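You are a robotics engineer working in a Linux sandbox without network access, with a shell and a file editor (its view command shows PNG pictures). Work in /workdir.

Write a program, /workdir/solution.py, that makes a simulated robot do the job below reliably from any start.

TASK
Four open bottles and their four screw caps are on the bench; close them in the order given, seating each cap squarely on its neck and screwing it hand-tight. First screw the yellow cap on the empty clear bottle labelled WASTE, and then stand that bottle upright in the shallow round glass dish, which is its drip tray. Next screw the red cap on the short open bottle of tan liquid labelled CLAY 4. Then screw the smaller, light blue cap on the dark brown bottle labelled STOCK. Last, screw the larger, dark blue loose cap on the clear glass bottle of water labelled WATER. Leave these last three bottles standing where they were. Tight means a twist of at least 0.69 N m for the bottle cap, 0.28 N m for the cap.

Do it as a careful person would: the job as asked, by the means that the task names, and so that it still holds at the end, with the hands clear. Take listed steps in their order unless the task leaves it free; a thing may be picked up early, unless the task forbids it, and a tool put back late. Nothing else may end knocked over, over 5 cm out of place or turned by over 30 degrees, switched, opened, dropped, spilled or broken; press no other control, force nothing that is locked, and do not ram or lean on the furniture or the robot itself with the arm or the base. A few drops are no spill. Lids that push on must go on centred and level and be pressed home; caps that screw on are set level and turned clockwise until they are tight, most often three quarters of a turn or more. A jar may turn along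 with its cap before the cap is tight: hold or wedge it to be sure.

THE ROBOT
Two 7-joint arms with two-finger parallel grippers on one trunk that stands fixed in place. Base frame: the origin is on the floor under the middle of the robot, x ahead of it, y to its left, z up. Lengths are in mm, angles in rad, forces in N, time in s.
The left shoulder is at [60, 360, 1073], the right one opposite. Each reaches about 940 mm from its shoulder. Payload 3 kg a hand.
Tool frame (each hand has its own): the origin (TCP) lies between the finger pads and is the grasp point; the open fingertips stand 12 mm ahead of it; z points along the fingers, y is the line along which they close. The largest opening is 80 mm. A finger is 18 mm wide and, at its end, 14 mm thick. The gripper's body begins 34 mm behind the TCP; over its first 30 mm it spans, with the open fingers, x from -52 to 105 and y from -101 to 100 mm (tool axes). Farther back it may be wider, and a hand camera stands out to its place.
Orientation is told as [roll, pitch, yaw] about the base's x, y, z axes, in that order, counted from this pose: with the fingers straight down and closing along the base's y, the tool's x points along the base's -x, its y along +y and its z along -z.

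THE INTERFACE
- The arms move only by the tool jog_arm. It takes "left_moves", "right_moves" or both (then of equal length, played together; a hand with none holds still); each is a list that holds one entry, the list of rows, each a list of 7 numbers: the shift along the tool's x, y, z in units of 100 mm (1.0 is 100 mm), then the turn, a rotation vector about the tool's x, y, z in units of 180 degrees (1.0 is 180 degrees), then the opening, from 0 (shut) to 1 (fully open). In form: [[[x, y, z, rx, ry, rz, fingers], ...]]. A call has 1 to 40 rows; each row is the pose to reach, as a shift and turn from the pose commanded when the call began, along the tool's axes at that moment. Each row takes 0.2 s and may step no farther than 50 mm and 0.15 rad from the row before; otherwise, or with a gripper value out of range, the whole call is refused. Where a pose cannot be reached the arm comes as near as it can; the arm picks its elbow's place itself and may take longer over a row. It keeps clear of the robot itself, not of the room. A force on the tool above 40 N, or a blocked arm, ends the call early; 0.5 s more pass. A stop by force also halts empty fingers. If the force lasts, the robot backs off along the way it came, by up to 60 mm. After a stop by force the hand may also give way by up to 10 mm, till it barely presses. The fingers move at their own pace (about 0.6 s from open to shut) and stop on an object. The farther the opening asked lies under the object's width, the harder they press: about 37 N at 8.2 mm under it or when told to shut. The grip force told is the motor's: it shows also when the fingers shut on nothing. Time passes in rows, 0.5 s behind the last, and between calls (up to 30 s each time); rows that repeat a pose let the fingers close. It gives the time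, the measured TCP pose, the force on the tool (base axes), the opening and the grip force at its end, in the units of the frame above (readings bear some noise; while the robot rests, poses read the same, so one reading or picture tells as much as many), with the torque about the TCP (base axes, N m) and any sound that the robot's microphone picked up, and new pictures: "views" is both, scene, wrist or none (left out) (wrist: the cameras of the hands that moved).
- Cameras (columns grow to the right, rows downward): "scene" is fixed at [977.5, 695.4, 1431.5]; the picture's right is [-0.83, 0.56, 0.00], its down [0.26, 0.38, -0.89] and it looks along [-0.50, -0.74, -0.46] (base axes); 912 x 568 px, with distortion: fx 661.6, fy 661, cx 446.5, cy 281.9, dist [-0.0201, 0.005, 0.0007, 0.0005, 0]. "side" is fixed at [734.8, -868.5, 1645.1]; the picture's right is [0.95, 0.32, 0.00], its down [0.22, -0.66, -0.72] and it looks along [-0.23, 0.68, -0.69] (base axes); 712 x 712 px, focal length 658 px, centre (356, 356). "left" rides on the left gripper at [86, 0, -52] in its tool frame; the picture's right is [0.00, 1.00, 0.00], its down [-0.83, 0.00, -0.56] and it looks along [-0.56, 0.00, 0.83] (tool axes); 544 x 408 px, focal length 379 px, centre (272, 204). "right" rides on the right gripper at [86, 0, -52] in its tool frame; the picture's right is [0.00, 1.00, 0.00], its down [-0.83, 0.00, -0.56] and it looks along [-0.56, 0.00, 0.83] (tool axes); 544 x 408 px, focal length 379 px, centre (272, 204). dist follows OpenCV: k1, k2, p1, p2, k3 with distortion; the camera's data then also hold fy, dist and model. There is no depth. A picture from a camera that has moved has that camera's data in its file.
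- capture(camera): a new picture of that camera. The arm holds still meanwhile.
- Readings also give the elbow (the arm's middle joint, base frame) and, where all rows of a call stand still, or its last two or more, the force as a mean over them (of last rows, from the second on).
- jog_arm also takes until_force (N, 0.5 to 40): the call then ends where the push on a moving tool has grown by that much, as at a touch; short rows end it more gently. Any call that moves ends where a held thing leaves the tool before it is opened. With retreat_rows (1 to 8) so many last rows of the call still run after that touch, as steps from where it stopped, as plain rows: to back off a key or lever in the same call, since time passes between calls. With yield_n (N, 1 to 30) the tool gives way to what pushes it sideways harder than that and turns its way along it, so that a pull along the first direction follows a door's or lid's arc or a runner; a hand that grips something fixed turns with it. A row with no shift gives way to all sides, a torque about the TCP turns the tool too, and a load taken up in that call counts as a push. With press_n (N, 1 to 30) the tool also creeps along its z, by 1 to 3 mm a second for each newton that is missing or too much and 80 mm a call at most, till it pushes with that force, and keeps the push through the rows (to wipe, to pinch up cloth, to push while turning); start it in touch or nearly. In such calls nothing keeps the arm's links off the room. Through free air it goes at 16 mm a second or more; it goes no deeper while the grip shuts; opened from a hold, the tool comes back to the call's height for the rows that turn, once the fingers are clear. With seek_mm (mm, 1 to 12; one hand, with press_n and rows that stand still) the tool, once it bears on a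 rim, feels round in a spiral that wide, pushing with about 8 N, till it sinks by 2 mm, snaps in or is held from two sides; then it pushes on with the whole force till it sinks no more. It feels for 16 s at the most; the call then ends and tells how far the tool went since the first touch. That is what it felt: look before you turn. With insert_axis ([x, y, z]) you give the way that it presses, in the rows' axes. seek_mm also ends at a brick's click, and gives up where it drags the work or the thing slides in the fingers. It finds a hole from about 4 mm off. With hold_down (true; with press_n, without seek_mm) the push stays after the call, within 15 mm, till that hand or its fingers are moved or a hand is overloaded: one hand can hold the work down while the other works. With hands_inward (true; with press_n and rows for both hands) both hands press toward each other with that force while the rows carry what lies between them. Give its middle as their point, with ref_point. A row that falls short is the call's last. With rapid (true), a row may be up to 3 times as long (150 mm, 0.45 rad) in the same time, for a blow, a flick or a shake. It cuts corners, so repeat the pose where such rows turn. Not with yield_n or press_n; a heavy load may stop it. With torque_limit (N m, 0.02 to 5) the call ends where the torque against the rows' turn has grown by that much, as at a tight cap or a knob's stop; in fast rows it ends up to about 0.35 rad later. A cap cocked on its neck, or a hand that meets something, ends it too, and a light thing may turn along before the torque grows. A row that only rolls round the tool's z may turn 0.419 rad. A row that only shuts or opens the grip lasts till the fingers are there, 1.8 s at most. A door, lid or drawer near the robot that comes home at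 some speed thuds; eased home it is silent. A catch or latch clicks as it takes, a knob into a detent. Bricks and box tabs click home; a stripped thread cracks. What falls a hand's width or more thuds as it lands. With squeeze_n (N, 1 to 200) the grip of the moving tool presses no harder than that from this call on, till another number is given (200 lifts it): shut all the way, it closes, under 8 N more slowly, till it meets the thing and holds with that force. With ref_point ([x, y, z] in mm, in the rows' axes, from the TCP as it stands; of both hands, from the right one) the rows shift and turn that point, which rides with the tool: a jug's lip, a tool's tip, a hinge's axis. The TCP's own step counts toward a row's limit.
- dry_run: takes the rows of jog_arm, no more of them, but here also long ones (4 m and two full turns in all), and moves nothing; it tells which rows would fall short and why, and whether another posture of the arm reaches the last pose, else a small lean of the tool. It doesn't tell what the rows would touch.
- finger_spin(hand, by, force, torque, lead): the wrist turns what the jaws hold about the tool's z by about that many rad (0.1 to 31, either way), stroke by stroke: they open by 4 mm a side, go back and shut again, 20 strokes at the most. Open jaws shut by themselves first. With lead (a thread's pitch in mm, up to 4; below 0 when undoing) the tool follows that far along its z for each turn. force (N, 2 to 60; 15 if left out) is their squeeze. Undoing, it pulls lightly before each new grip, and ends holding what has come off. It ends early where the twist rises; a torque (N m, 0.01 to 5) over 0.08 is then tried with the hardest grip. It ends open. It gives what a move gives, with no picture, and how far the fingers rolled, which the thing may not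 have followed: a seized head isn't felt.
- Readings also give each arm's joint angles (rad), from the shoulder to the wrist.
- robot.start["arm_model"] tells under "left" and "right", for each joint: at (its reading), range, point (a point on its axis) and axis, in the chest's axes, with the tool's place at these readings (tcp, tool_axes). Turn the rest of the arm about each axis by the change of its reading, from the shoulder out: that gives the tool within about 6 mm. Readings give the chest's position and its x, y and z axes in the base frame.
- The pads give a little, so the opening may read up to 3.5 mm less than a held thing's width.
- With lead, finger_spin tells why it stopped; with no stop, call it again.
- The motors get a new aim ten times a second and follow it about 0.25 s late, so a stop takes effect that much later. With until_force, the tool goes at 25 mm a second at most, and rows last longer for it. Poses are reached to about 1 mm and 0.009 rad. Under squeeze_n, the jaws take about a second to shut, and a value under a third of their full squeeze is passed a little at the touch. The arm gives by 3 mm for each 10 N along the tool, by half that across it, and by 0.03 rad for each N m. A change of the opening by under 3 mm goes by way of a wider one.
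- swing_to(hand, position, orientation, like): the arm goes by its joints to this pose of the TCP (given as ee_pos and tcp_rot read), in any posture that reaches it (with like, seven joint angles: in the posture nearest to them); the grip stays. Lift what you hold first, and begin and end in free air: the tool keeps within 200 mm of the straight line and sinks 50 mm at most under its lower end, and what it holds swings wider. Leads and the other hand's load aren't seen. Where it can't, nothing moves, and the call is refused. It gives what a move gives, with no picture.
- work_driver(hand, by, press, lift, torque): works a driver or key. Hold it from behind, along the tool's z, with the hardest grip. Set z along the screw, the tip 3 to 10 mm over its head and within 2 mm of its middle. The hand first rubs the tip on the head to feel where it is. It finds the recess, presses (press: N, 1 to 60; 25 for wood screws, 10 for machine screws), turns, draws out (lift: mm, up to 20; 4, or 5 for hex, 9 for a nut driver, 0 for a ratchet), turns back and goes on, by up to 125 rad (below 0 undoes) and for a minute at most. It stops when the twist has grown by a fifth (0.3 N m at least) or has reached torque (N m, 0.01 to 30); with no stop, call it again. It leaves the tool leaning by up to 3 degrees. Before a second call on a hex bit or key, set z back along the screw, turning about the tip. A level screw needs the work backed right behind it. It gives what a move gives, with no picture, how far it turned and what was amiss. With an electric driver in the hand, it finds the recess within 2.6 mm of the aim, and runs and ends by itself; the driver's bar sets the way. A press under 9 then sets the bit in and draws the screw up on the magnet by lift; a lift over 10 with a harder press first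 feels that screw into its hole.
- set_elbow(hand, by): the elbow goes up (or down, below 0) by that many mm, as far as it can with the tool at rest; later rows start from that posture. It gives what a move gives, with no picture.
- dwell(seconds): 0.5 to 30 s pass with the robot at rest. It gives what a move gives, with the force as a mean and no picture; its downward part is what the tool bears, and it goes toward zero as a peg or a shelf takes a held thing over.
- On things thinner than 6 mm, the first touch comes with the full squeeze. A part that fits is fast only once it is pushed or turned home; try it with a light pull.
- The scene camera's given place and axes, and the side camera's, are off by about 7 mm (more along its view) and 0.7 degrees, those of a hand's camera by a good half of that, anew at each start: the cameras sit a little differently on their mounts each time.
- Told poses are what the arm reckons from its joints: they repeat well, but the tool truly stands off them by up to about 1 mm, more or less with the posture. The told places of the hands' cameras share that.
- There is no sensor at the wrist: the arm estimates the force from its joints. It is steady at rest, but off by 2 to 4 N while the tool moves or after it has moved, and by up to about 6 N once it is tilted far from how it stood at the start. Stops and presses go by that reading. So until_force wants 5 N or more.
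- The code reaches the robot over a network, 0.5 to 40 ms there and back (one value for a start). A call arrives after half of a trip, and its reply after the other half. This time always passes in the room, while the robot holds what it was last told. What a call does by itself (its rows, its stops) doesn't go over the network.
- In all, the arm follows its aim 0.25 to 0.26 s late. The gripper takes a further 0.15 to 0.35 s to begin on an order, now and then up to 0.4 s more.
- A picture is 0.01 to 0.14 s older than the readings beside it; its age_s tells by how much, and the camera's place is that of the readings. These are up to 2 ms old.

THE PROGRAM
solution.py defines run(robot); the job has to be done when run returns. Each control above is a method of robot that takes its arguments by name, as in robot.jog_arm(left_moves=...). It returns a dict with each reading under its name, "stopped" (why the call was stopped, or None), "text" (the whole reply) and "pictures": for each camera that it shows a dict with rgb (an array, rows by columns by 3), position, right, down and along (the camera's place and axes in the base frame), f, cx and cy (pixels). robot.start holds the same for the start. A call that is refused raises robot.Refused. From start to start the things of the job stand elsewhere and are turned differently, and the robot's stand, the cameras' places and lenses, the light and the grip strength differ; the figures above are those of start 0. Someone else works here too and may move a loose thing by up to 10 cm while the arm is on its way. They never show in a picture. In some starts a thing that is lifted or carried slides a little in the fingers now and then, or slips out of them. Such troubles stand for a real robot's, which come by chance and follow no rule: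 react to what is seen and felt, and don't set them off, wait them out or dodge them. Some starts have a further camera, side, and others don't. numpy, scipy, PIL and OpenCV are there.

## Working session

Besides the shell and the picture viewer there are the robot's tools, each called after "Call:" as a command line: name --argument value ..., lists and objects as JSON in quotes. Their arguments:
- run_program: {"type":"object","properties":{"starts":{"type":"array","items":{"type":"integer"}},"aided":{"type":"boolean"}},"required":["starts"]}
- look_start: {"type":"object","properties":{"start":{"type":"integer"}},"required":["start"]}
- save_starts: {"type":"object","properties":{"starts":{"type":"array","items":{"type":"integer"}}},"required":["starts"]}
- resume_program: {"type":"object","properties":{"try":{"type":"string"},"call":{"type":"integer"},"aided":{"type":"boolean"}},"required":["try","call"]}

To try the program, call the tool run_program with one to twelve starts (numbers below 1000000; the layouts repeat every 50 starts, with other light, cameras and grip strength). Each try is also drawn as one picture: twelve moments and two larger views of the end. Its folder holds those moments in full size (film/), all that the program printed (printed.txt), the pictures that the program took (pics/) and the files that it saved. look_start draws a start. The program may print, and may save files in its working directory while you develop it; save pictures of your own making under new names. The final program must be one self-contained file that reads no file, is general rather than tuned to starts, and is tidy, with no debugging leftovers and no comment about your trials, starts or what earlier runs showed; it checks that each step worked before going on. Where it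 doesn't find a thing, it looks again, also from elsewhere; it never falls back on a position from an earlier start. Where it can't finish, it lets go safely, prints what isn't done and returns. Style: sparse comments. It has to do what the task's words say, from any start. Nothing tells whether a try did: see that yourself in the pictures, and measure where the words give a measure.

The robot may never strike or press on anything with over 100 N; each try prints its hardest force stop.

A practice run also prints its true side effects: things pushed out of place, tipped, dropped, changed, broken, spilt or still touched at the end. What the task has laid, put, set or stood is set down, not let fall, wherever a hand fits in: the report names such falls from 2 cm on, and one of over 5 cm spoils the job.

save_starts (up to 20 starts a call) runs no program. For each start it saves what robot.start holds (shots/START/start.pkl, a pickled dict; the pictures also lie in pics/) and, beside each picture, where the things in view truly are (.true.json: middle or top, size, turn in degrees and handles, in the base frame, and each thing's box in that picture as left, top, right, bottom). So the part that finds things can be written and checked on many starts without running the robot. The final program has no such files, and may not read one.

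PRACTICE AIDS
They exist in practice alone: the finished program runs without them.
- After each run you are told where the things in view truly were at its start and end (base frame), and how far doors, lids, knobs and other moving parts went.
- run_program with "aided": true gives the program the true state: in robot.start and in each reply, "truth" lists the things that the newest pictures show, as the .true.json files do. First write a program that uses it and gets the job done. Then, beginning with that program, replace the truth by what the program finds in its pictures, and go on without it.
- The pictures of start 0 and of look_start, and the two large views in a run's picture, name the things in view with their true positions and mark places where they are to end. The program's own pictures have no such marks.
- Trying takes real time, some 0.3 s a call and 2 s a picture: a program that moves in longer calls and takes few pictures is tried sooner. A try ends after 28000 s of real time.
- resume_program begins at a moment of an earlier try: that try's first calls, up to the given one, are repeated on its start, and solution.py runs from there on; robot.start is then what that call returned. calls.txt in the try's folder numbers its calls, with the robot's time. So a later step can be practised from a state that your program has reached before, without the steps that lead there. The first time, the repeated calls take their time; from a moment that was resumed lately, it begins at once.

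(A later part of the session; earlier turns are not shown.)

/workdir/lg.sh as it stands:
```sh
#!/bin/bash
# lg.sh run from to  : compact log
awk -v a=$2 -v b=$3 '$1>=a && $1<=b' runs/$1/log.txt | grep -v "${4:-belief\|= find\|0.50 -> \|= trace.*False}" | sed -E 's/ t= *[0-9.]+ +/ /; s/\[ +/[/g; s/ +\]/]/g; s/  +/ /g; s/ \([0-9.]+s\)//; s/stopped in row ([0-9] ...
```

View /workdir/v/pm.png

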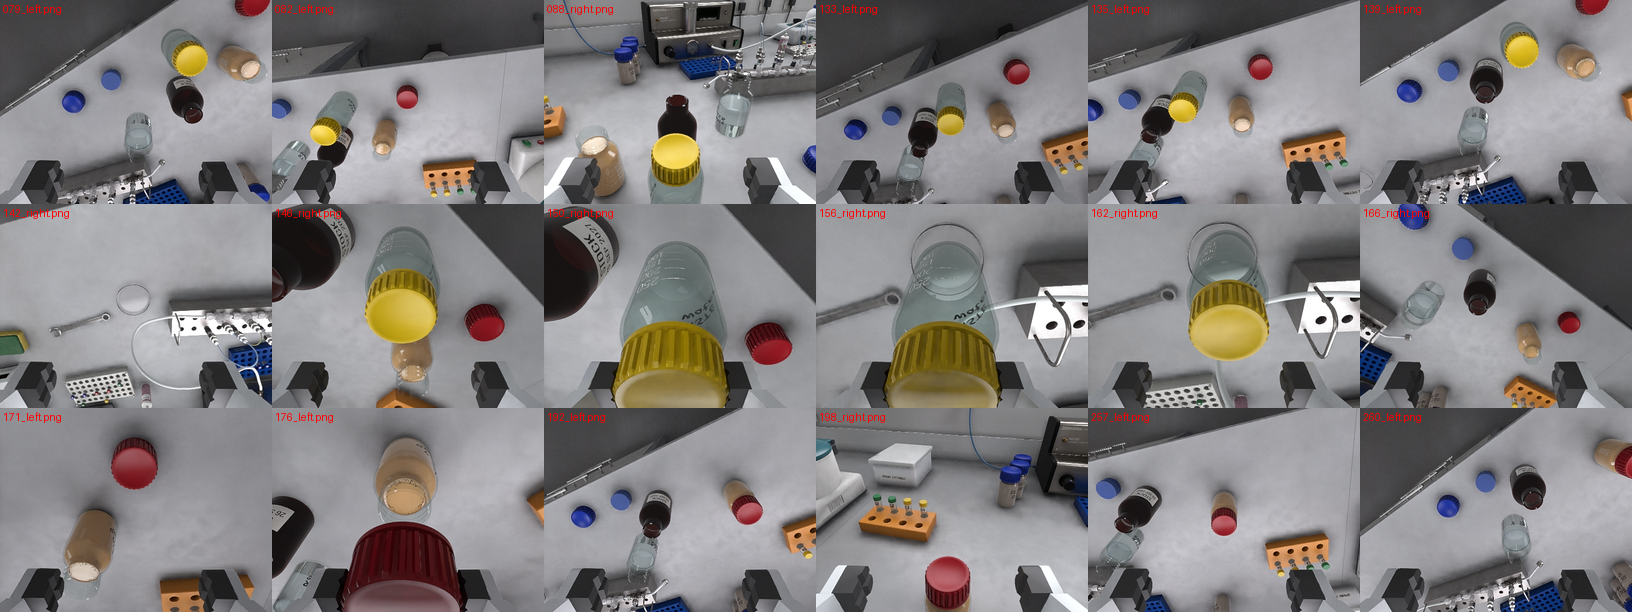

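Call:
run_program --starts '[43,1031,42,49]' --aided true

```text
start 43: the program ran to its end; ended at 1285 s after 786 calls; force stops 0; side effects: none; picture: runs/038_start43/film.png
truly, at the start (base frame, mm): waste bottle middle [633.0, 108.0, 970.0], turned -156.0 degrees; petri dish middle [715.0, -373.0, 907.0], turned -117.0 degrees; sample bottle middle [820.0, 129.0, 957.0], turned -56.0 degrees; lab bottle middle [832.0, 9.0, 968.0], turned -49.0 degrees; water bottle middle [797.0, -244.0, 970.0], turned -132.0 degrees; bottle cap middle [670.0, -230.0, 913.0], turned -90.0 degrees; cap middle [670.0, -110.0, 913.0], turned -90.0 degrees; long capillary tube middle [923.0, -396.0, 1072.0]; green capillary tube middle [934.0, -343.0, 1037.0]; medium capillary tube middle [950.0, -279.0, 1072.0]; gas manifold middle [922.0, -265.0, 994.0], turned -90.0 degrees; bottle cap middle [680.0, 230.0, 915.0], turned -90.0 degrees; vial head middle [937.0, -418.0, 995.0], turned -90.0 degrees; vial head middle [947.0, -357.0, 995.0], turned -90.0 degrees; vial head middle [961.0, -296.0, 1000.0], turned -90.0 degrees; glass vial middle [937.0, -419.0, 958.0], turned -90.0 degrees
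truly, at the end (base frame, mm): waste bottle middle [715.0, -372.0, 974.0], turned 162.0 degrees; petri dish middle [715.0, -373.0, 907.0], turned -117.0 degrees; sample bottle middle [819.0, 131.0, 957.0], turned -57.0 degrees; lab bottle middle [830.0, 5.0, 968.0], turned -58.0 degrees; water bottle middle [797.0, -242.0, 970.0], turned -134.0 degrees
truly, parts that move: centrifuge mains switch turns from -12 (shut) to 12 (open) degrees: -12 at the start, -12 to -12 on the way, -12 at the end; centrifuge stop button slides from 0 (shut) to 3 (open) mm: -0 at the start, -0 to -0 on the way, -0 at the end; top drawer slides from 0 (shut) to 475 (open) mm: 0 at the start, 0 to 0 on the way, 0 at the end
!! 51 seat the yellow cap has slid in the fingers
Trying again: the yellow cap has slid in the fingers.
!! 199 seat the yellow cap does not go over the neck
Trying again: the yellow cap does not go over the neck.
The yellow cap is tight at about 1.48 N m.
The red cap is tight at about 1.43 N m.
The light blue cap is tight at about 1.06 N m.
The dark blue cap is tight at about 0.90 N m.
All four bottles are closed.
real 1814 s, cpu 30 s, calls 786, views 92

start 1031: the program ran to its end; ended at 830 s after 418 calls; force stops 0; side effects: none; picture: runs/038_start1031/film.png
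truly, at the start (base frame, mm): waste bottle middle [592.0, -3.0, 970.0], turned 80.0 degrees; petri dish middle [673.0, -355.0, 907.0], turned 66.0 degrees; sample bottle middle [791.0, 93.0, 957.0], turned 119.0 degrees; lab bottle middle [783.0, -54.0, 968.0], turned -14.0 degrees; water bottle middle [714.0, -221.0, 970.0], turned 126.0 degrees; bottle cap middle [630.0, 230.0, 915.0], turned -90.0 degrees; bottle cap middle [620.0, -230.0, 913.0], turned -90.0 degrees; cap middle [620.0, -110.0, 913.0], turned -90.0 degrees; bottle cap middle [700.0, 310.0, 913.0], turned -90.0 degrees
truly, at the end (base frame, mm): waste bottle middle [673.0, -355.0, 974.0], turned 30.0 degrees; petri dish middle [673.0, -355.0, 907.0], turned 66.0 degrees; sample bottle middle [791.0, 92.0, 957.0], turned 91.0 degrees; lab bottle middle [783.0, -53.0, 968.0], turned -19.0 degrees; water bottle middle [711.0, -222.0, 970.0], turned 123.0 degrees
truly, parts that move: centrifuge mains switch turns from -12 (shut) to 12 (open) degrees: -12 at the start, -12 to -12 on the way, -12 at the end; top drawer slides from 0 (shut) to 475 (open) mm: 0 at the start, 0 to 0 on the way, 0 at the end
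The yellow cap is tight at about 1.21 N m.
The red cap is tight at about 0.91 N m.
The light blue cap is tight at about 0.87 N m.
The dark blue cap is tight at about 0.87 N m.
All four bottles are closed.
real 1195 s, cpu 29 s, calls 418, views 65

start 42: the program ran to its end; ended at 767 s after 379 calls; force stops 0; side effects: none; picture: runs/038_start42/film.png
truly, at the start (base frame, mm): waste bottle middle [679.0, 142.0, 970.0], turned -3.0 degrees; petri dish middle [619.0, -476.0, 907.0], turned -130.0 degrees; sample bottle middle [793.0, 205.0, 957.0], turned 31.0 degrees; lab bottle middle [717.0, -11.0, 968.0], turned 137.0 degrees; water bottle middle [693.0, -283.0, 970.0], turned 122.0 degrees; bottle cap middle [630.0, 280.0, 915.0], turned -90.0 degrees; long capillary tube middle [873.0, -346.0, 1072.0]; medium capillary tube middle [900.0, -230.0, 1072.0]; bottle cap middle [700.0, 360.0, 913.0], turned -90.0 degrees; green capillary tube middle [884.0, -293.0, 1037.0]; bottle cap middle [620.0, -180.0, 913.0], turned -90.0 degrees; gas manifold middle [871.0, -215.0, 994.0], turned -90.0 degrees; vial head middle [911.0, -247.0, 1000.0], turned -90.0 degrees; cap middle [620.0, -60.0, 913.0], turned -90.0 degrees; vial head middle [897.0, -307.0, 995.0], turned -90.0 degrees; vial head middle [886.0, -368.0, 995.0], turned -90.0 degrees
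truly, at the end (base frame, mm): waste bottle middle [618.0, -477.0, 974.0], turned -56.0 degrees; petri dish middle [619.0, -476.0, 907.0], turned -130.0 degrees; sample bottle middle [793.0, 204.0, 957.0], turned 30.0 degrees; lab bottle middle [714.0, -12.0, 968.0], turned 136.0 degrees; water bottle middle [692.0, -282.0, 970.0], turned 120.0 degrees; bottle cap middle [618.0, -477.0, 1034.0], turned -103.0 degrees
truly, parts that move: centrifuge mains switch turns from -12 (shut) to 12 (open) degrees: -12 at the start, -12 to -12 on the way, -12 at the end; top drawer slides from 0 (shut) to 475 (open) mm: 0 at the start, 0 to 0 on the way, 0 at the end
The yellow cap is tight at about 1.38 N m.
The red cap is tight at about 1.10 N m.
The light blue cap is tight at about 0.81 N m.
The dark blue cap is tight at about 1.16 N m.
All four bottles are closed.
real 1098 s, cpu 17 s, calls 379, views 63

start 49: the program ran to its end; ended at 804 s after 400 calls; force stops 0; side effects: none; picture: runs/038_start49/film.png
truly, at the start (base frame, mm): waste bottle middle [630.0, 111.0, 970.0], turned 180.0 degrees; petri dish middle [793.0, -535.0, 907.0], turned 2.0 degrees; sample bottle middle [725.0, 207.0, 957.0], turned 159.0 degrees; lab bottle middle [733.0, 72.0, 968.0], turned -129.0 degrees; water bottle middle [767.0, -72.0, 970.0], turned 176.0 degrees; bottle cap middle [620.0, -180.0, 913.0], turned -90.0 degrees; cap middle [620.0, -60.0, 913.0], turned -90.0 degrees; bottle cap middle [630.0, 280.0, 915.0], turned -90.0 degrees; bottle cap middle [700.0, 360.0, 913.0], turned -90.0 degrees; medium capillary tube middle [900.0, -230.0, 1072.0]; long capillary tube middle [873.0, -346.0, 1072.0]; green capillary tube middle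 [884.0, -293.0, 1037.0]; gas manifold middle [871.0, -215.0, 994.0], turned -90.0 degrees
truly, at the end (base frame, mm): waste bottle middle [793.0, -535.0, 974.0], turned 124.0 degrees; petri dish middle [793.0, -535.0, 907.0], turned 2.0 degrees; sample bottle middle [716.0, 198.0, 957.0], turned 156.0 degrees; lab bottle middle [763.0, 124.0, 968.0], turned -132.0 degrees; water bottle middle [766.0, -71.0, 970.0], turned 172.0 degrees
truly, parts that move: centrifuge mains switch turns from -12 (shut) to 12 (open) degrees: -12 at the start, -12 to -12 on the way, -12 at the end; centrifuge lid turns from 0 (shut) to 100 (open) degrees: -0 at the start, -0 to -0 on the way, -0 at the end; top drawer slides from 0 (shut) to 475 (open) mm: 0 at the start, 0 to 0 on the way, 0 at the end
The yellow cap is tight at about 1.29 N m.
The red cap is tight at about 1.22 N m.
The light blue cap is tight at about 0.81 N m.
The dark blue cap is tight at about 1.20 N m.
All four bottles are closed.
real 1185 s, cpu 18 s, calls 400, views 63
```

```bash
cd /workdir && grep -E "TRUE sample|>> (start_thread|take_hold|turn_home|carry).*CLAY|TIGHT" runs/038_start1031/log.txt | cut -c1-230; echo; W=200 ./lg.sh 038_start43 44 100 | grep -v "TRUE \(sample\|lab\|water\|petri\|cap\)"; tail -1 runs/038_start43/log.txt
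```

```text
  3 t=   4.8         TRUE sample bottle (791.0, 93.0, 957.0) 119.0 0 [900.0, 1014.0]
101 t= 210.8 TIGHT [0.59 0.7  1.01 1.21]
146 t= 295.4         TRUE sample bottle (1092.0, 70.0, 953.0) -30.0 0 [900.0, 1005.0]
150 t= 303.1 >> start_thread Stroke(left tilt -10 40..-100) CLAY 4 bottle@[789.49  92.56]^0.0
162 t= 322.8         TRUE sample bottle (790.0, 92.0, 957.0) 113.0 0 [900.0, 1014.0]
165 t= 330.4 >> carry CLAY 4 bottle@[789.03  91.58]^0.0 Route(left tilt -10 off 0 lift 17.0 [789.03  91.58]->[760. 130.] n5)
171 t= 351.7         TRUE sample bottle (790.0, 91.0, 974.0) 113.0 0 [916.0, 1031.0]
174 t= 354.7         TRUE sample bottle (762.0, 130.0, 974.0) 115.0 0 [917.0, 1031.0]
179 t= 361.8         TRUE sample bottle (762.0, 130.0, 957.0) 115.0 0 [900.0, 1014.0]
179 t= 361.8 >> take_hold CLAY 4 bottle@[760.18 129.41]^0.0 Hold(right az -1 h 58.0 so 58 q [ 0.87  0.94 -0.2   1.3  -2.05  0.88 -0.67])
188 t= 384.8 >> turn_home CLAY 4 bottle@[760.18 129.43]^0.0 right Stroke(left tilt -10 -128..-168) 0.69
235 t= 461.6 TIGHT [0.53 0.56 1.05 0.91]
246 t= 482.5         TRUE sample bottle (759.0, 137.0, 957.0) 94.0 0 [900.0, 1014.0]
248 t= 484.6 >> carry CLAY 4 bottle@[757.67 137.16]^0.0 Route(left tilt -10 off 0 lift 17.0 [757.67 137.16]->[788.8   91.44] n6)
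255 t= 495.4         TRUE sample bottle (759.0, 137.0, 973.0) 94.0 0 [916.0, 1030.0]
258 t= 498.4         TRUE sample bottle (790.0, 92.0, 973.0) 92.0 0 [916.0, 1030.0]
263 t= 505.2         TRUE sample bottle (791.0, 92.0, 957.0) 91.0 0 [900.0, 1014.0]
331 t= 651.9 TIGHT [0.48 0.39 0.51 0.87]
398 t= 789.8 TIGHT [0.79 0.89 1.01 0.87]

 44 l 16 p=[633.5 109.2 1094.5] r=[0.2 0.1 36.2] F=[0.3 1. -0.7] M=[-0.16 0.06 0.] w=55.8 g=39.9 q3=-0.2
 45 l 2 view p=[633.1 108.9 1094.5] r=[0.1 0.2 36.2] F=[1.2 -0.5 -1.] M=[0. 0.15 0.] w=55.8 g=39.6 q3=-0.2
 45 TRUE bottle cap (634.0, 110.0, 1089.0) -49.0 0 [1076.0, 1102.0]
 45 = confirm WASTE bottle@[633.32 109.13]^0.0 view45 -> True WASTE bottle@[632.14 108.88]^0.0
 45 = gauge_cap left view45 -> False 
 45 >> lay_aside left
 45 >> resting_place left yellow cap@[633.41 109.08]^176.0 0.00 [633.41 109.08] fn
 46 l 10 p=[719.3 129.7 1085.2] r=[-0.1 0.2 -28.8] F=[1.5 -0.9 1.] M=[-0.03 0.06 -0.01] w=55.8 g=39.9 q3=-0.0
 47 l 11 p=[719.6 129.5 960.9] r=[-0.1 0.2 -29.3] F=[0. 2. -0.8] M=[-0.27 0. -0.02] w=55.8 g=40.2 q3=-0.1
 47 >> set_down left
 48 l 1 uf8 p=[719.1 130.4 936.2] r=[-0.1 0.3 -29.3] F=[0.9 0.3 0.6] M=[-0.14 0.1 -0.14] w=53.7 g=39.5 q3=-0.1
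 49 l 14 uf6.0 p=[719.8 129.7 918.8] r=[0.2 0. -29.3] F=[0.8 0.4 -0.1] M=[-0.01 0. 0.04] w=53.7 g=39.7 q3=-0.1 ['TOUCH 14]
 49 >> let_go left
 50 l 1 p=[719.1 130.4 918.9] r=[0.2 0. -29.3] F=[0.5 0.6 -0.2] M=[-0.03 -0.01 0.02] w=71.7 g=0.1 q3=-0.1
 51 l 7 p=[720.6 130.9 1084.6] r=[-0.3 0.1 -29.3] F=[0.5 -0.9 -1.3] M=[0. 0.07 -0.04] w=71.7 g=0.0 q3=-0.1
 51 !! TROUBLE seat Trouble('the yellow cap has slid in the fingers')
 51 >> recover 
 51 >> let_go left
 52 l 14 p=[438.2 565.3 1290.6] r=[0. 0.1 28.6] F=[0.8 0.2 -2.3] M=[-0.06 0.12 -0.05] w=71.7 g=0.0 q3=-0.4
 52 >> let_go right
 52 >> put_on yellow cap@[720.16 129.47]^0.0 WASTE bottle@[632.14 108.88]^0.0
 52 >> review [632.14 108.88] [720.16 129.47]
 52 >> overlook [732.25 61.05] 0
 53 l 12 p=[609.9 117.1 1290.] r=[-0.1 7.1 -23.7] F=[0.5 1. -0.8] M=[-0.2 0.1 0.] w=71.7 g=0.0 q3=0.0
 54 l 2 view p=[609.9 116.8 1290.] r=[-0.3 7.1 -23.6] F=[1. 0.3 0.] M=[-0.14 0.1 0.04] w=71.7 g=0.0 q3=0.0
 54 TRUE bottle cap (724.0, 138.0, 913.0) -101.0 0 [900.0, 926.0]
 54 >> empty_hands 
 54 >> capping yellow cap@[724.6 138.84]^0.0
 54 = capping yellow cap@[724.6 138.84]^0.0 -> (-0.32, Stroke(left tilt 0 36..-224)) 
 54 >> grasp left yellow cap@[724.6 138.84]^0.0 -0.32 0.00
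 54 >> hover left yellow cap@[724.6 138.84]^0.0 -0.32 0.00
 55 l 6 p=[723.9 139.7 1085.9] r=[-0.1 0.2 -18.3] F=[0.4 -0.4 0.] M=[-0.14 0.11 -0.05] w=71.7 g=0.1 q3=-0.0
 56 l 2 view p=[724.8 140. 1084.6] r=[-0.1 0.2 -18.3] F=[1.2 -0.3 -0.1] M=[-0.12 0.2 -0.06] w=71.7 g=0.0 q3=-0.0
 56 = confirm yellow cap@[724.6 138.84]^0.0 view56 -> True yellow cap@[723.72 138.96]^0.0
 56 >> grip left yellow cap@[723.72 138.96]^0.0 [723.72 138.96 919.]
 57 l 4 uf9 p=[723.4 139.7 918.8] r=[-0.1 0.2 -18.3] F=[0.6 0.3 -0.6] M=[0.01 0.09 0.01] w=71.7 g=0.1 q3=-0.1
 58 l 1 p=[723.4 139.7 918.7] r=[-0.1 0.2 -18.3] F=[1.1 0.6 0.2] M=[-0.02 0.15 0.01] w=55.5 g=40.0 q3=-0.1
 58 >> seat Stroke(left tilt 0 36..-224) yellow cap@[723.91 139.53]^0.0 WASTE bottle@[634.83 108.98]^0.0
 58 >> hover left WASTE bottle@[634.83 108.98]^0.0 0.64 0.00
 59 l 13 p=[634.9 109.8 1095.2] r=[0.2 0.1 36.2] F=[-0.4 -1.6 -1.7] M=[0.05 -0.02 -0.09] w=55.5 g=39.9 q3=-0.1
 60 l 2 view p=[634.9 109.6 1095.5] r=[0.2 0.1 36.6] F=[-0.6 1.2 -1.1] M=[-0.16 0. -0.07] w=55.5 g=40.3 q3=-0.1
 60 TRUE bottle cap (635.0, 110.0, 1090.0) -46.0 0 [1077.0, 1103.0]
 60 = confirm WASTE bottle@[634.83 108.98]^0.0 view60 -> True WASTE bottle@[637.04 112.26]^0.0
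 60 = gauge_cap left view60 -> True 
 61 l 1 uf9 p=[636.8 111.4 1072.4] r=[0.2 0.1 36.6] F=[0.3 1.4 -0.8] M=[-0.08 0.04 -0.05] w=55.5 g=39.3 q3=-0.1
 62 l 3 uf6 p=[635.8 110.4 1063.] r=[0.2 0.1 36.6] F=[0.5 -1.3 -0.2] M=[0.12 0.05 -0.05] w=55.5 g=40.1 q3=-0.1
 63 l 1 p=[636.9 111.4 1063.2] r=[0.2 0.1 36.6] F=[0.2 0.3 -0.8] M=[-0.05 0. -0.07] w=55.5 g=39.6 q3=-0.1
 64 l 17 uf6.0 p=[637.3 111. 1058.5] r=[-0.1 0.2 36.6] F=[0.8 -0.2 1.4] M=[-0.01 0.14 -0.11] w=55.5 g=39.6 q3=-0.1 ['TOUCH 6]
 65 l 1 p=[636.6 111.6 1062.1] r=[-0.1 0.1 36.6] F=[0.2 0.2 -0.1] M=[-0.04 0.04 -0.11] w=55.5 g=39.8 q3=-0.1
 66 l 1 p=[636. 110.8 1062.5] r=[-0.1 0.1 36.6] F=[0.2 -0.5 -0.9] M=[0.01 -0.04 -0.11] w=55.5 g=39.7 q3=-0.1
 67 l 17 uf6.0 p=[635.9 110.5 1058.8] r=[-0.1 0.1 36.6] F=[0.2 0.2 -1.6] M=[-0.06 -0.07 -0.06] w=55.5 g=40.4 q3=-0.1 ['TOUCH 6]
 68 l 1 p=[635.8 110.6 1062.2] r=[-0.1 0.1 36.6] F=[-0.2 -1.6 -2.4] M=[0.11 -0.09 0.] w=55.5 g=40.0 q3=-0.1
 69 l 1 p=[636.6 111.3 1062.4] r=[-0.1 0.2 36.6] F=[-0.1 1. -1.1] M=[-0.14 -0.06 0.01] w=55.5 g=40.6 q3=-0.1
 70 l 17 uf6.0 p=[636.4 111.5 1058.8] r=[-0.1 0.2 36.6] F=[1.5 -2. -0.9] M=[0.23 0.09 0.01] w=55.5 g=40.1 q3=-0.1 ['TOUCH 6]
 71 l 1 p=[637.1 112.3 1062.6] r=[-0.1 0.1 36.6] F=[1.7 -0.5 -2.5] M=[0.11 0.15 -0.01] w=55.5 g=39.3 q3=-0.1
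 72 l 1 p=[634.9 111.4 1062.7] r=[-0.1 0.1 36.6] F=[0.5 -0.1 -1.8] M=[0.1 0.04 -0.01] w=55.5 g=40.0 q3=-0.1
 73 l 17 uf6.0 p=[634.9 111.3 1058.6] r=[-0.1 0.1 36.6] F=[0. -0.2 -0.3] M=[0.03 0.01 0.02] w=55.5 g=39.6 q3=-0.1 ['TOUCH 5]
 74 l 1 p=[634.8 111.2 1062.7] r=[-0.1 0.1 36.6] F=[-0.5 -0.5 -1.] M=[-0.05 -0.04 -0.06] w=55.5 g=39.9 q3=-0.1
 75 l 1 p=[636.8 109.5 1062.1] r=[0. 0.2 36.6] F=[1.8 0.9 -0.5] M=[-0.18 0.15 -0.06] w=55.5 g=39.7 q3=-0.1
 76 l 17 uf6.0 p=[636.9 109.3 1058.8] r=[-0.1 0.2 36.6] F=[0.6 0.9 -1.5] M=[-0.21 -0.02 -0.04] w=55.5 g=39.9 q3=-0.1 ['TOUCH 6]
 77 l 1 p=[636.5 109.4 1062.2] r=[-0.1 0.1 36.6] F=[0.4 0.2 -2.4] M=[-0.11 0.01 -0.07] w=55.5 g=40.2 q3=-0.1
 78 l 1 p=[637.4 113.1 1062.4] r=[-0.1 0.1 36.6] F=[0.7 -1.2 -1.8] M=[0.06 0.09 -0.01] w=55.5 g=39.8 q3=-0.1
 79 l 17 uf6.0 p=[637.8 113.1 1058.7] r=[-0.1 0.2 36.6] F=[0. 0.1 0.] M=[-0.02 0. 0.03] w=55.5 g=39.7 q3=-0.1 ['TOUCH 4]
 80 l 1 p=[637.5 113.1 1062.9] r=[-0.1 0.1 36.6] F=[-0.2 0.5 -0.8] M=[-0.11 0.01 0.02] w=55.5 g=39.4 q3=-0.1
 81 l 1 p=[635.6 112. 1062.9] r=[-0.1 0.1 36.6] F=[0.4 1. 0.1] M=[-0.11 0.11 0.01] w=55.5 g=39.9 q3=-0.1
 82 l 17 uf6.0 p=[635.4 112.2 1058.7] r=[-0.1 0.1 36.6] F=[0.6 1.1 0.] M=[-0.06 0.11 0.02] w=55.5 g=39.2 q3=-0.1 ['TOUCH 6]
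 83 l 1 p=[635.6 112.2 1062.7] r=[-0.1 0.1 36.6] F=[0.5 0.8 -2.1] M=[-0.12 0.12 -0.02] w=55.5 g=40.0 q3=-0.1
 84 l 1 p=[636.9 112.2 1062.6] r=[-0.1 0.2 36.6] F=[-0.1 1.1 -1.4] M=[-0.15 0.06 -0.09] w=55.5 g=39.9 q3=-0.1
 85 l 17 uf6.0 p=[637. 112.2 1058.6] r=[-0.1 0.1 36.6] F=[1.4 0.1 0.] M=[-0.02 0.22 -0.08] w=55.5 g=39.9 q3=-0.1 ['TOUCH 5]
 86 l 1 p=[636.7 112.3 1062.3] r=[-0.1 0.1 36.6] F=[1.5 -0.4 -0.7] M=[0. 0.27 -0.1] w=55.5 g=40.0 q3=-0.1
 87 l 1 p=[638.1 109.7 1062.4] r=[0. 0.1 36.6] F=[0.2 -0.9 0.] M=[0.03 0.1 -0.05] w=55.5 g=40.2 q3=-0.1
 88 l 17 uf6.0 p=[638.4 109.4 1058.7] r=[-0.1 0.2 36.6] F=[0.7 0.5 -1.6] M=[-0.09 0.11 0.] w=55.5 g=39.6 q3=-0.1 ['TOUCH 5]
 89 l 1 p=[638.3 109.7 1062.8] r=[-0.1 0.1 36.6] F=[0.7 -1. -1.1] M=[0.04 0.04 -0.09] w=55.5 g=40.2 q3=-0.1
 89 >> hover left WASTE bottle@[637.04 112.26]^0.0 0.64 0.00
 90 l 2 p=[637. 112.7 1094.4] r=[0. 0.2 36.6] F=[1.1 -0.8 0.1] M=[0.05 0.14 0.01] w=55.5 g=40.0 q3=-0.1
 91 l 2 view p=[637. 112.5 1094.4] r=[-0.1 0.1 36.6] F=[2.6 -0.5 -0.2] M=[0. 0.3 0.] w=55.5 g=40.2 q3=-0.1
 91 TRUE waste bottle (633.0, 108.0, 970.0) -155.0 0 [900.0, 1040.0]
 91 TRUE bottle cap (638.0, 113.0, 1089.0) -45.0 0 [1076.0, 1102.0]
 91 = confirm WASTE bottle@[637.04 112.26]^0.0 view91 -> True WASTE bottle@[637.21 112.31]^0.0
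 91 = gauge_cap left view91 -> True 
 92 l 1 uf9 p=[638.2 111.7 1071.7] r=[-0.1 0.2 36.6] F=[0.1 0.7 -0.5] M=[-0.16 -0.04 0.1] w=55.5 g=39.5 q3=-0.1
 93 l 3 uf6 p=[637.2 110.8 1062.5] r=[-0.1 0.1 36.6] F=[1.8 0.6 -1.6] M=[-0.07 0.27 0.04] w=55.5 g=40.5 q3=-0.1
 94 l 1 p=[637.1 110.8 1062.7] r=[-0.1 0.1 36.6] F=[2. -0.2 -2.1] M=[0.01 0.31 0.02] w=55.5 g=39.8 q3=-0.1
 95 l 18 uf6.0 p=[637.1 110.9 1058.8] r=[-0.1 0.2 36.6] F=[0.5 0.7 0.8] M=[-0.1 0.13 0.] w=55.5 g=40.4 q3=-0.1 ['TOUCH 4]
 96 l 1 p=[637.1 110.8 1062.9] r=[-0.1 0.1 36.6] F=[0. -1.6 -1.4] M=[0.17 0.02 -0.01] w=55.5 g=39.9 q3=-0.1
 97 l 1 p=[638.7 110.9 1062.7] r=[-0.1 0.2 36.6] F=[0.3 -0.3 -1.1] M=[0.01 0.05 -0.02] w=55.5 g=40.0 q3=-0.1
 98 l 18 uf6.0 p=[638.7 111. 1058.8] r=[-0.1 0.2 36.6] F=[0.5 1.1 0.7] M=[-0.1 0.03 0.01] w=55.5 g=40.2 q3=-0.1 ['TOUCH 5]
 99 l 1 p=[638.6 111.1 1062.2] r=[0. 0.2 36.6] F=[0.8 1.1 -0.9] M=[-0.08 0.02 0.01] w=55.5 g=39.5 q3=-0.1
100 l 1 p=[637.8 111.8 1062.4] r=[-0.1 0.1 36.6] F=[1.5 -0.2 -0.9] M=[0.05 0.06 0.01] w=55.5 g=40.2 q3=-0.1
786 t=1285.1 mounts [array([ 0.55,  4.6 , -9.82, -1.84,  1.16, -0.87]), array([-1.43, -2.29,  2.74, -2.38,  3.18,  2.75])]
```

```bash
cd /workdir && python3 dev/lv.py 2 038_start43:45,60,91,56; grep -E "confirm WASTE|gauge_cap|TRUE waste" runs/038_start43/log.txt | cut -c1-150 | head -24; W=250 ./lg.sh 038_start1031 186 240 | sed -e 's/q=.*\]//' -e 's/q3=[-0-9.]* //' | cut -c1-170
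```

```text
  3 t=   4.6         TRUE waste bottle (633.0, 108.0, 970.0) -156.0 0 [900.0, 1040.0]
 39 t=  77.5   = confirm WASTE bottle@[633.27 108.46]^0.0 view39 0.50 -> True WASTE bottle@[633.32 109.13]^0.0
 45 t=  94.1   = confirm WASTE bottle@[633.32 109.13]^0.0 view45 -> True WASTE bottle@[632.14 108.88]^0.0
 45 t=  94.1   = gauge_cap left view45 -> False 
 54 t= 114.5   = confirm WASTE bottle@[632.14 108.88]^0.0 view54 0.50 -> True WASTE bottle@[634.83 108.98]^0.0
 60 t= 130.2   = confirm WASTE bottle@[634.83 108.98]^0.0 view60 -> True WASTE bottle@[637.04 112.26]^0.0
 60 t= 130.2   = gauge_cap left view60 -> True 
 91 t= 161.7         TRUE waste bottle (633.0, 108.0, 970.0) -155.0 0 [900.0, 1040.0]
 91 t= 161.7   = confirm WASTE bottle@[637.04 112.26]^0.0 view91 -> True WASTE bottle@[637.21 112.31]^0.0
 91 t= 161.7   = gauge_cap left view91 -> True 
137 t= 208.1   = confirm WASTE bottle@[637.21 112.31]^0.0 view137 -> True WASTE bottle@[637.43 112.22]^0.0
137 t= 208.1   = gauge_cap left view137 -> True 
208 t= 291.9   = confirm WASTE bottle@[637.43 112.22]^0.0 view208 0.50 -> True WASTE bottle@[633.37 108.79]^0.0
216 t= 311.7   = confirm WASTE bottle@[633.37 108.79]^0.0 view216 -> True WASTE bottle@[632.58 108.58]^0.0
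216 t= 311.7   = gauge_cap left view216 -> True 
233 t= 338.6         TRUE waste bottle (632.0, 109.0, 970.0) -155.0 0 [900.0, 1040.0]
233 t= 338.6   = confirm WASTE bottle@[632.   108.28]^0.0 view233 0.50 -> True WASTE bottle@[632.68 109.  ]^0.0
242 t= 359.0   = confirm WASTE bottle@[632.68 109.  ]^0.0 view242 0.15 -> True WASTE bottle@[632.67 108.25]^0.0
280 t= 439.4         TRUE waste bottle (631.0, 115.0, 970.0) -157.0 0 [900.0, 1040.0]
280 t= 439.4   = confirm WASTE bottle@[632.81 109.57]^0.0 view280 0.50 -> True WASTE bottle@[632.91 116.39]^0.0
282 t= 441.6   = confirm WASTE bottle@[632.91 116.39]^0.0 view282 0.50 -> True WASTE bottle@[631.83 116.1 ]^0.0
288 t= 452.6   = confirm WASTE bottle@[631.83 116.1 ]^0.0 view288 -> True WASTE bottle@[632.12 114.92]^0.0
292 t= 459.3         TRUE waste bottle (632.0, 115.0, 986.0) -157.0 0 [916.0, 1056.0]
296 t= 470.1         TRUE waste bottle (713.0, -372.0, 1006.0) 162.0 0 [936.0, 1076.0]
186 r 5 uf10 p=[702.5 130. 957.7] r=[-47.3 89.9 132.] F=[0.5 1.8 -0.9] M=[0.2 -0.22 -0.49] w=80.1 g=0.1 | other F=[1.7 0.3 0.] M=[-0.07 0.22 -0.09] 
187 r 7 uf10 p=[755.1 129.5 957.2] r=[-37.5 89.8 141.7] F=[0.7 1.7 -0.2] M=[0.13 -0.07 -0.45] w=80.1 g=0.1 | other F=[1.1 0.7 -0.1] M=[-0.06 0.13 -0.12] 
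188 r 1 p=[755.2 129.5 957.3] r=[-36.5 89.9 142.7] F=[0.3 1.6 0.] M=[0.11 -0.05 -0.48] w=63.6 g=36.2 | other F=[0.9 0.5 -0.1] M=[-0.06 0.1 -0.12] 
188 >> turn_home CLAY 4 bottle@[760.18 129.43]^0.0 right Stroke(left tilt -10 -128..-168) 0.69
189 l 19 p=[759.2 128.4 1073.8] r=[-0.3 -10.1 -128.2] F=[-0.3 1.5 0.9] M=[-0.29 -0.02 0.] w=72.0 g=0.1 | other F=[1.9 0.7 0.] M=[0.28 0.02 -0.53] 
190 l 2 uf9 p=[758.9 128.9 1011.1] r=[-0.3 -10.1 -128.1] F=[1. 2. 2.3] M=[-0.32 0.02 -0.11] w=72.0 g=0.2 | other F=[2. 0.8 -0.3] M=[0.26 -0.05 -0.51] 
191 l 1 uf9 p=[760.6 129.6 1012.6] r=[0.2 -9.8 -128.2] F=[0.5 1.5 1.] M=[-0.27 0.02 0.] w=72.0 g=0.2 | other F=[2.4 0.3 0.3] M=[0.24 0.07 -0.41] 
192 l 1 p=[760.8 129.3 1012.8] r=[0.2 -9.8 -128.2] F=[2.6 0.4 1.7] M=[-0.11 -0.01 0.04] w=55.2 g=35.9 | other F=[0.4 0.8 0.6] M=[0.14 -0.01 -0.49] 
193 l 4 p=[760.8 129.3 1012.8] r=[0.2 -9.8 -128.2] F=[2.6 0.1 1.5] M=[-0.09 -0.02 0.02] w=55.2 g=36.2 | other F=[0.4 0.6 0.6] M=[0.14 -0.04 -0.45] 
194 l 12 {'torque_limit': 0.35} p=[760.8 129.3 1012.3] r=[0.1 -9.8 -168.4] F=[0.6 -0.3 1.4] M=[-0.04 -0.09 -0.1] w=55.2 g=36.1 | other F=[0.6 -0.1 0.] M=[0.3 -0.04 -0.46]
195 l 1 p=[760.8 129.3 1012.4] r=[0.1 -9.8 -168.4] F=[0.1 -0.4 1.1] M=[-0.07 -0.02 -0.07] w=72.3 g=0.0 | other F=[0.4 0.3 0.1] M=[0.25 0.03 -0.43] 
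196 l 5 p=[760.8 129.7 1011.8] r=[0.1 -10. -128.2] F=[0.3 0.3 -0.2] M=[-0.14 0.02 -0.01] w=72.3 g=0.1 | other F=[0.3 0.1 1.3] M=[0.28 0.04 -0.5] 
197 l 1 p=[760.7 129.6 1012.] r=[0.1 -10. -128.4] F=[0.4 -0.5 0.2] M=[-0.11 0.03 -0.09] w=54.6 g=36.1 | other F=[0.6 2.7 1.] M=[0.29 0.13 -0.56] 
198 l 4 p=[760.7 129.5 1012.] r=[0.1 -10. -128.4] F=[0.2 -0.9 0.3] M=[-0.12 -0.01 -0.08] w=54.6 g=36.0 | other F=[0.5 2.7 1.] M=[0.3 0.09 -0.55] 
199 l 12 {'torque_limit': 0.35} p=[760.5 129.5 1011.6] r=[0.1 -9.8 -168.1] F=[0.2 1.2 -0.3] M=[-0.27 0.05 -0.02] w=54.6 g=36.4 | other F=[1. 1.8 1.5] M=[0.4 0.17 -0.51] 
200 l 1 p=[760.5 129.6 1011.7] r=[0.1 -9.8 -168.4] F=[0.5 0.8 0.6] M=[-0.25 -0.01 -0.05] w=71.4 g=0.0 | other F=[1. 1.6 1.2] M=[0.37 0.1 -0.48] 
201 l 5 p=[760.1 129.3 1011.9] r=[0.1 -10. -128.3] F=[1.2 1.1 -0.6] M=[-0.08 0.19 -0.01] w=71.4 g=0.1 | other F=[0.8 1.6 0.7] M=[0.36 0.04 -0.53] 
202 l 1 p=[760.1 129.1 1012.1] r=[0.2 -10. -128.2] F=[1.1 1.5 -0.2] M=[-0.25 0.18 -0.04] w=53.7 g=36.1 | other F=[1. 1.9 1.1] M=[0.37 0.06 -0.51] 
203 l 4 p=[760.1 129.1 1012.1] r=[0.2 -10. -128.2] F=[1.1 1.5 -0.1] M=[-0.23 0.16 -0.06] w=53.7 g=35.9 | other F=[1.1 2.2 0.9] M=[0.35 0.03 -0.53] 
204 l 12 {'torque_limit': 0.35} p=[760.1 129.2 1011.6] r=[-0.2 -9.9 -168.4] F=[-0.7 2.2 0.3] M=[-0.2 -0.01 -0.03] w=53.7 g=35.9 | other F=[1.3 1.5 1.1] M=[0.3 0.11 -0.55]
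205 l 1 p=[760.1 129.2 1011.7] r=[-0.2 -9.9 -168.4] F=[-0.7 2. 0.4] M=[-0.3 -0.07 -0.01] w=71.7 g=0.1 | other F=[1.3 1.4 1.1] M=[0.28 0.05 -0.51] 
206 l 5 p=[760. 129.2 1010.8] r=[-0.1 -9.9 -128.] F=[-0.3 0.5 0.8] M=[-0.22 -0.01 0.05] w=71.7 g=0.1 | other F=[2. 1.6 0.5] M=[0.25 -0.01 -0.56] 
207 l 1 p=[760.2 129.8 1011.4] r=[-0.1 -9.9 -128.2] F=[0.8 0.3 0.9] M=[-0.13 -0.07 -0.02] w=54.6 g=36.1 | other F=[-1.1 1.9 0.9] M=[0.16 0.06 -0.44] 
208 l 4 p=[760.2 129.8 1011.4] r=[-0.1 -9.9 -128.2] F=[0.7 0.5 0.8] M=[-0.11 -0.05 -0.04] w=54.6 g=36.5 | other F=[-0.6 2. 0.7] M=[0.17 0.07 -0.39] 
209 l 12 {'torque_limit': 0.35} p=[760.4 129.7 1011.] r=[-0.2 -9.8 -168.3] F=[0.7 2.6 0.7] M=[0.08 -0.08 -0.06] w=54.6 g=36.2 | other F=[-1.3 1.4 0.9] M=[0.12 -0.04 -0.69
210 l 1 p=[760.1 129. 1011.2] r=[0. -9.9 -168.3] F=[-0.2 2. -0.5] M=[-0.35 0.03 -0.09] w=72.6 g=0.1 | other F=[-0.1 1.4 0.5] M=[0.28 0. -0.62] 
211 l 5 p=[760.6 129.7 1010.1] r=[0.1 -9.8 -128.] F=[0.9 0.9 -0.7] M=[-0.17 0.17 -0.01] w=72.6 g=0.2 | other F=[-0.5 2.2 0.9] M=[0.25 0.1 -0.54] 
212 l 1 p=[760.8 129.9 1011.2] r=[0.2 -9.8 -128.3] F=[1.6 1.1 -1.7] M=[-0.14 0.13 -0.11] w=55.2 g=36.5 | other F=[-0.2 2.8 0.9] M=[0.25 0.08 -0.6] 
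213 l 4 p=[760.8 129.9 1011.2] r=[0.2 -9.8 -128.3] F=[1.8 1.4 -1.6] M=[-0.19 0.15 -0.11] w=55.2 g=35.8 | other F=[-0.2 2.9 0.9] M=[0.26 0.07 -0.6] 
214 l 12 {'torque_limit': 0.35} p=[761.4 129.2 1010.7] r=[-0.2 -9.9 -168.1] F=[-0.1 2. 0.4] M=[-0.1 -0.11 0.13] w=55.2 g=35.6 | other F=[0.6 0.6 1.3] M=[0.16 0.34 -0.55] 
215 l 1 p=[760.4 128.7 1010.3] r=[0.2 -9.9 -168.3] F=[0. 0.2 0.1] M=[0.01 0.01 0.01] w=72.3 g=0.1 | other F=[0.4 1. 0.7] M=[0.22 0.06 -0.43] 
216 l 5 p=[761. 129.2 1010.7] r=[0.1 -10.2 -128.2] F=[0.8 0.3 -0.3] M=[-0.09 0.06 -0.14] w=72.3 g=0.1 | other F=[0.5 1.2 -0.3] M=[0.14 0.07 -0.41] 
217 l 1 p=[761.1 129.1 1010.5] r=[0.1 -10.2 -128.2] F=[1.2 1. -0.1] M=[-0.13 0.2 -0.01] w=55.8 g=35.4 | other F=[1.4 0.2 0.] M=[0.21 0.05 -0.37] 
218 l 4 p=[761.1 129.1 1010.5] r=[0.1 -10.2 -128.2] F=[0.9 1.3 -0.4] M=[-0.15 0.21 0.] w=55.8 g=35.8 | other F=[1.5 0.1 0.] M=[0.21 0.05 -0.4] 
219 l 12 {'torque_limit': 0.35} p=[760.9 129.6 1010.1] r=[0. -10.2 -163.2] F=[0.1 1.8 0.] M=[-0.29 0.07 -0.23] w=55.8 g=35.6 | other F=[0.4 2.8 -1.] M=[0.26 -0.17 -0.4]  
220 l 3 p=[760.8 129.5 1010.1] r=[0. -10.2 -164.6] F=[0.1 -1. -0.2] M=[-0.06 0.04 0.36] w=55.8 g=36.3 | other F=[-0.3 3.3 -0.6] M=[0.15 -0.27 -1.02] 
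221 l 3 p=[760.9 129.4 1010.] r=[-0.1 -10.2 -167.1] F=[-0.2 -0.1 -0.6] M=[-0.09 0.03 0.44] w=55.8 g=35.7 | other F=[-0.7 2.8 -0.5] M=[0.13 -0.21 -1.06] 
222 l 1 p=[760.9 129.2 1010.1] r=[0. -10.2 -168.1] F=[-1.4 0.9 -0.1] M=[-0.16 -0.19 -0.01] w=71.7 g=0.0 | other F=[-0.7 2.1 0.1] M=[0.25 -0.12 -0.44] 
223 l 5 p=[760.8 130.1 1010.4] r=[-0.1 -10.4 -127.5] F=[0.2 1.2 0.2] M=[-0.15 0.02 -0.05] w=71.7 g=0.1 | other F=[-1. 1.5 0.4] M=[0.23 -0.08 -0.44] 
224 l 1 p=[761.1 129.8 1010.6] r=[-0.1 -10.3 -127.8] F=[0.6 0.9 0.6] M=[-0.08 0. -0.02] w=56.1 g=36.0 | other F=[-1. 1.9 0.1] M=[0.22 -0.07 -0.39] 
225 l 4 p=[761.1 129.8 1010.6] r=[-0.1 -10.3 -127.9] F=[0.7 0.9 0.7] M=[-0.11 0. 0.01] w=56.1 g=35.7 | other F=[-1. 2.1 -0.1] M=[0.24 -0.08 -0.39] 
226 l 3 p=[761.2 129.5 1010.6] r=[-0.1 -10.4 -129.6] F=[0.9 -0.1 0.2] M=[-0.07 0.07 0.53] w=56.1 g=35.6 | other F=[-0.7 2.8 -0.2] M=[0.12 -0.13 -0.99] 
227 l 3 p=[761.4 129.7 1010.6] r=[0. -10.4 -132.1] F=[-0.6 -0.9 -0.4] M=[-0.26 0.08 0.43] w=56.1 g=36.7 | other F=[0.8 3.9 -0.2] M=[0.31 0.1 -0.94] 
228 l 3 p=[761.4 129.6 1010.5] r=[-0.1 -10.4 -134.5] F=[-1.6 -0.7 0.1] M=[-0.14 -0.01 0.44] w=56.1 g=36.0 | other F=[0.6 3.3 0.1] M=[0.44 0.1 -0.98] 
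229 l 3 p=[761.2 129.5 1010.5] r=[-0.1 -10.3 -137.1] F=[-0.9 1.1 1.2] M=[-0.19 0.12 0.37] w=56.1 g=36.3 | other F=[0.8 2.5 1.] M=[0.36 -0.02 -1.04] 
230 l 3 p=[760.6 129.6 1010.6] r=[0. -10.2 -139.5] F=[-1.3 -0.2 0.2] M=[-0.19 0.23 0.67] w=56.1 g=36.1 | other F=[1.7 4.4 1.3] M=[0.14 0.11 -1.31] 
231 l 3 p=[760.5 129.9 1010.6] r=[-0.1 -10.3 -142.2] F=[-0.6 -0.9 1.7] M=[-0.09 0.02 0.49] w=56.1 g=36.0 | other F=[1.5 4.6 0.6] M=[0.21 0.04 -1.08] 
232 l 3 p=[761.4 129.6 1010.5] r=[-0.2 -10.2 -145.] F=[1.5 0.6 1.4] M=[-0.23 0.03 0.44] w=56.1 g=36.0 | other F=[-0.2 3.7 1.1] M=[0.22 0.05 -1.05] 
233 l 3 p=[761.4 129.6 1010.6] r=[-0.1 -10.1 -147.1] F=[3.8 0.7 0.8] M=[-0.21 -0.01 0.5] w=56.1 g=36.1 | other F=[-2.7 1.6 1.2] M=[0.23 -0.01 -1.06] 
234 l 3 p=[761.7 129.4 1010.6] r=[0. -9.9 -149.] F=[4.2 0.5 -0.3] M=[-0.24 0.02 1.1] w=55.8 g=35.6 | other F=[-3.2 1.9 1.6] M=[0.13 -0.05 -1.45] 
235 l 3 p=[762.5 129.3 1010.7] r=[0. -10. -151.8] F=[4.5 0.3 0.1] M=[-0.31 -0.03 0.89] w=55.5 g=34.6 | other F=[-4.1 1.5 2.2] M=[0.24 -0.08 -1.37] 
235 TIGHT [0.53 0.56 1.05 0.91]
236 l 1 p=[762.2 129.4 1010.7] r=[0. -10. -152.] F=[0.1 1.3 -0.3] M=[-0.28 -0.1 -0.06] w=71.7 g=0.0 | other F=[0.6 0.7 0.3] M=[0.2 0.04 -0.52] 
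236 >> let_go left
237 l 3 p=[758.5 129.9 1084.8] r=[0.1 -10. -153.5] F=[0.1 -0.2 -1.3] M=[-0.07 0.07 -0.03] w=71.7 g=0.0 | other F=[0.9 0.4 0.] M=[0.14 0.03 -0.51] 
238 l 21 p=[485.7 480.4 1283.6] r=[0.1 -0.5 9.7] F=[0.6 0.8 -0.4] M=[-0.19 0.19 0.03] w=71.7 g=0.1 | other F=[-0.3 1.9 1.1] M=[0.17 0.18 -0.64] 
239 l 1 p=[467.4 487.8 1290.5] r=[0.2 0. 17.9] F=[1.8 1.4 -0.9] M=[-0.15 0.13 0.03] w=71.7 g=0.1 | other F=[0.8 1.9 0.4] M=[0.27 0.02 -0.58] 
240 l 1 p=[470.6 490.7 1290.] r=[-0.2 0.2 17.7] F=[0. 2.1 0.] M=[-0.25 0.05 -0.06] w=71.7 g=0.1 | other F=[0.9 2.4 0.5] M=[0.28 0. -0.57] 
240 >> release_hold 
```

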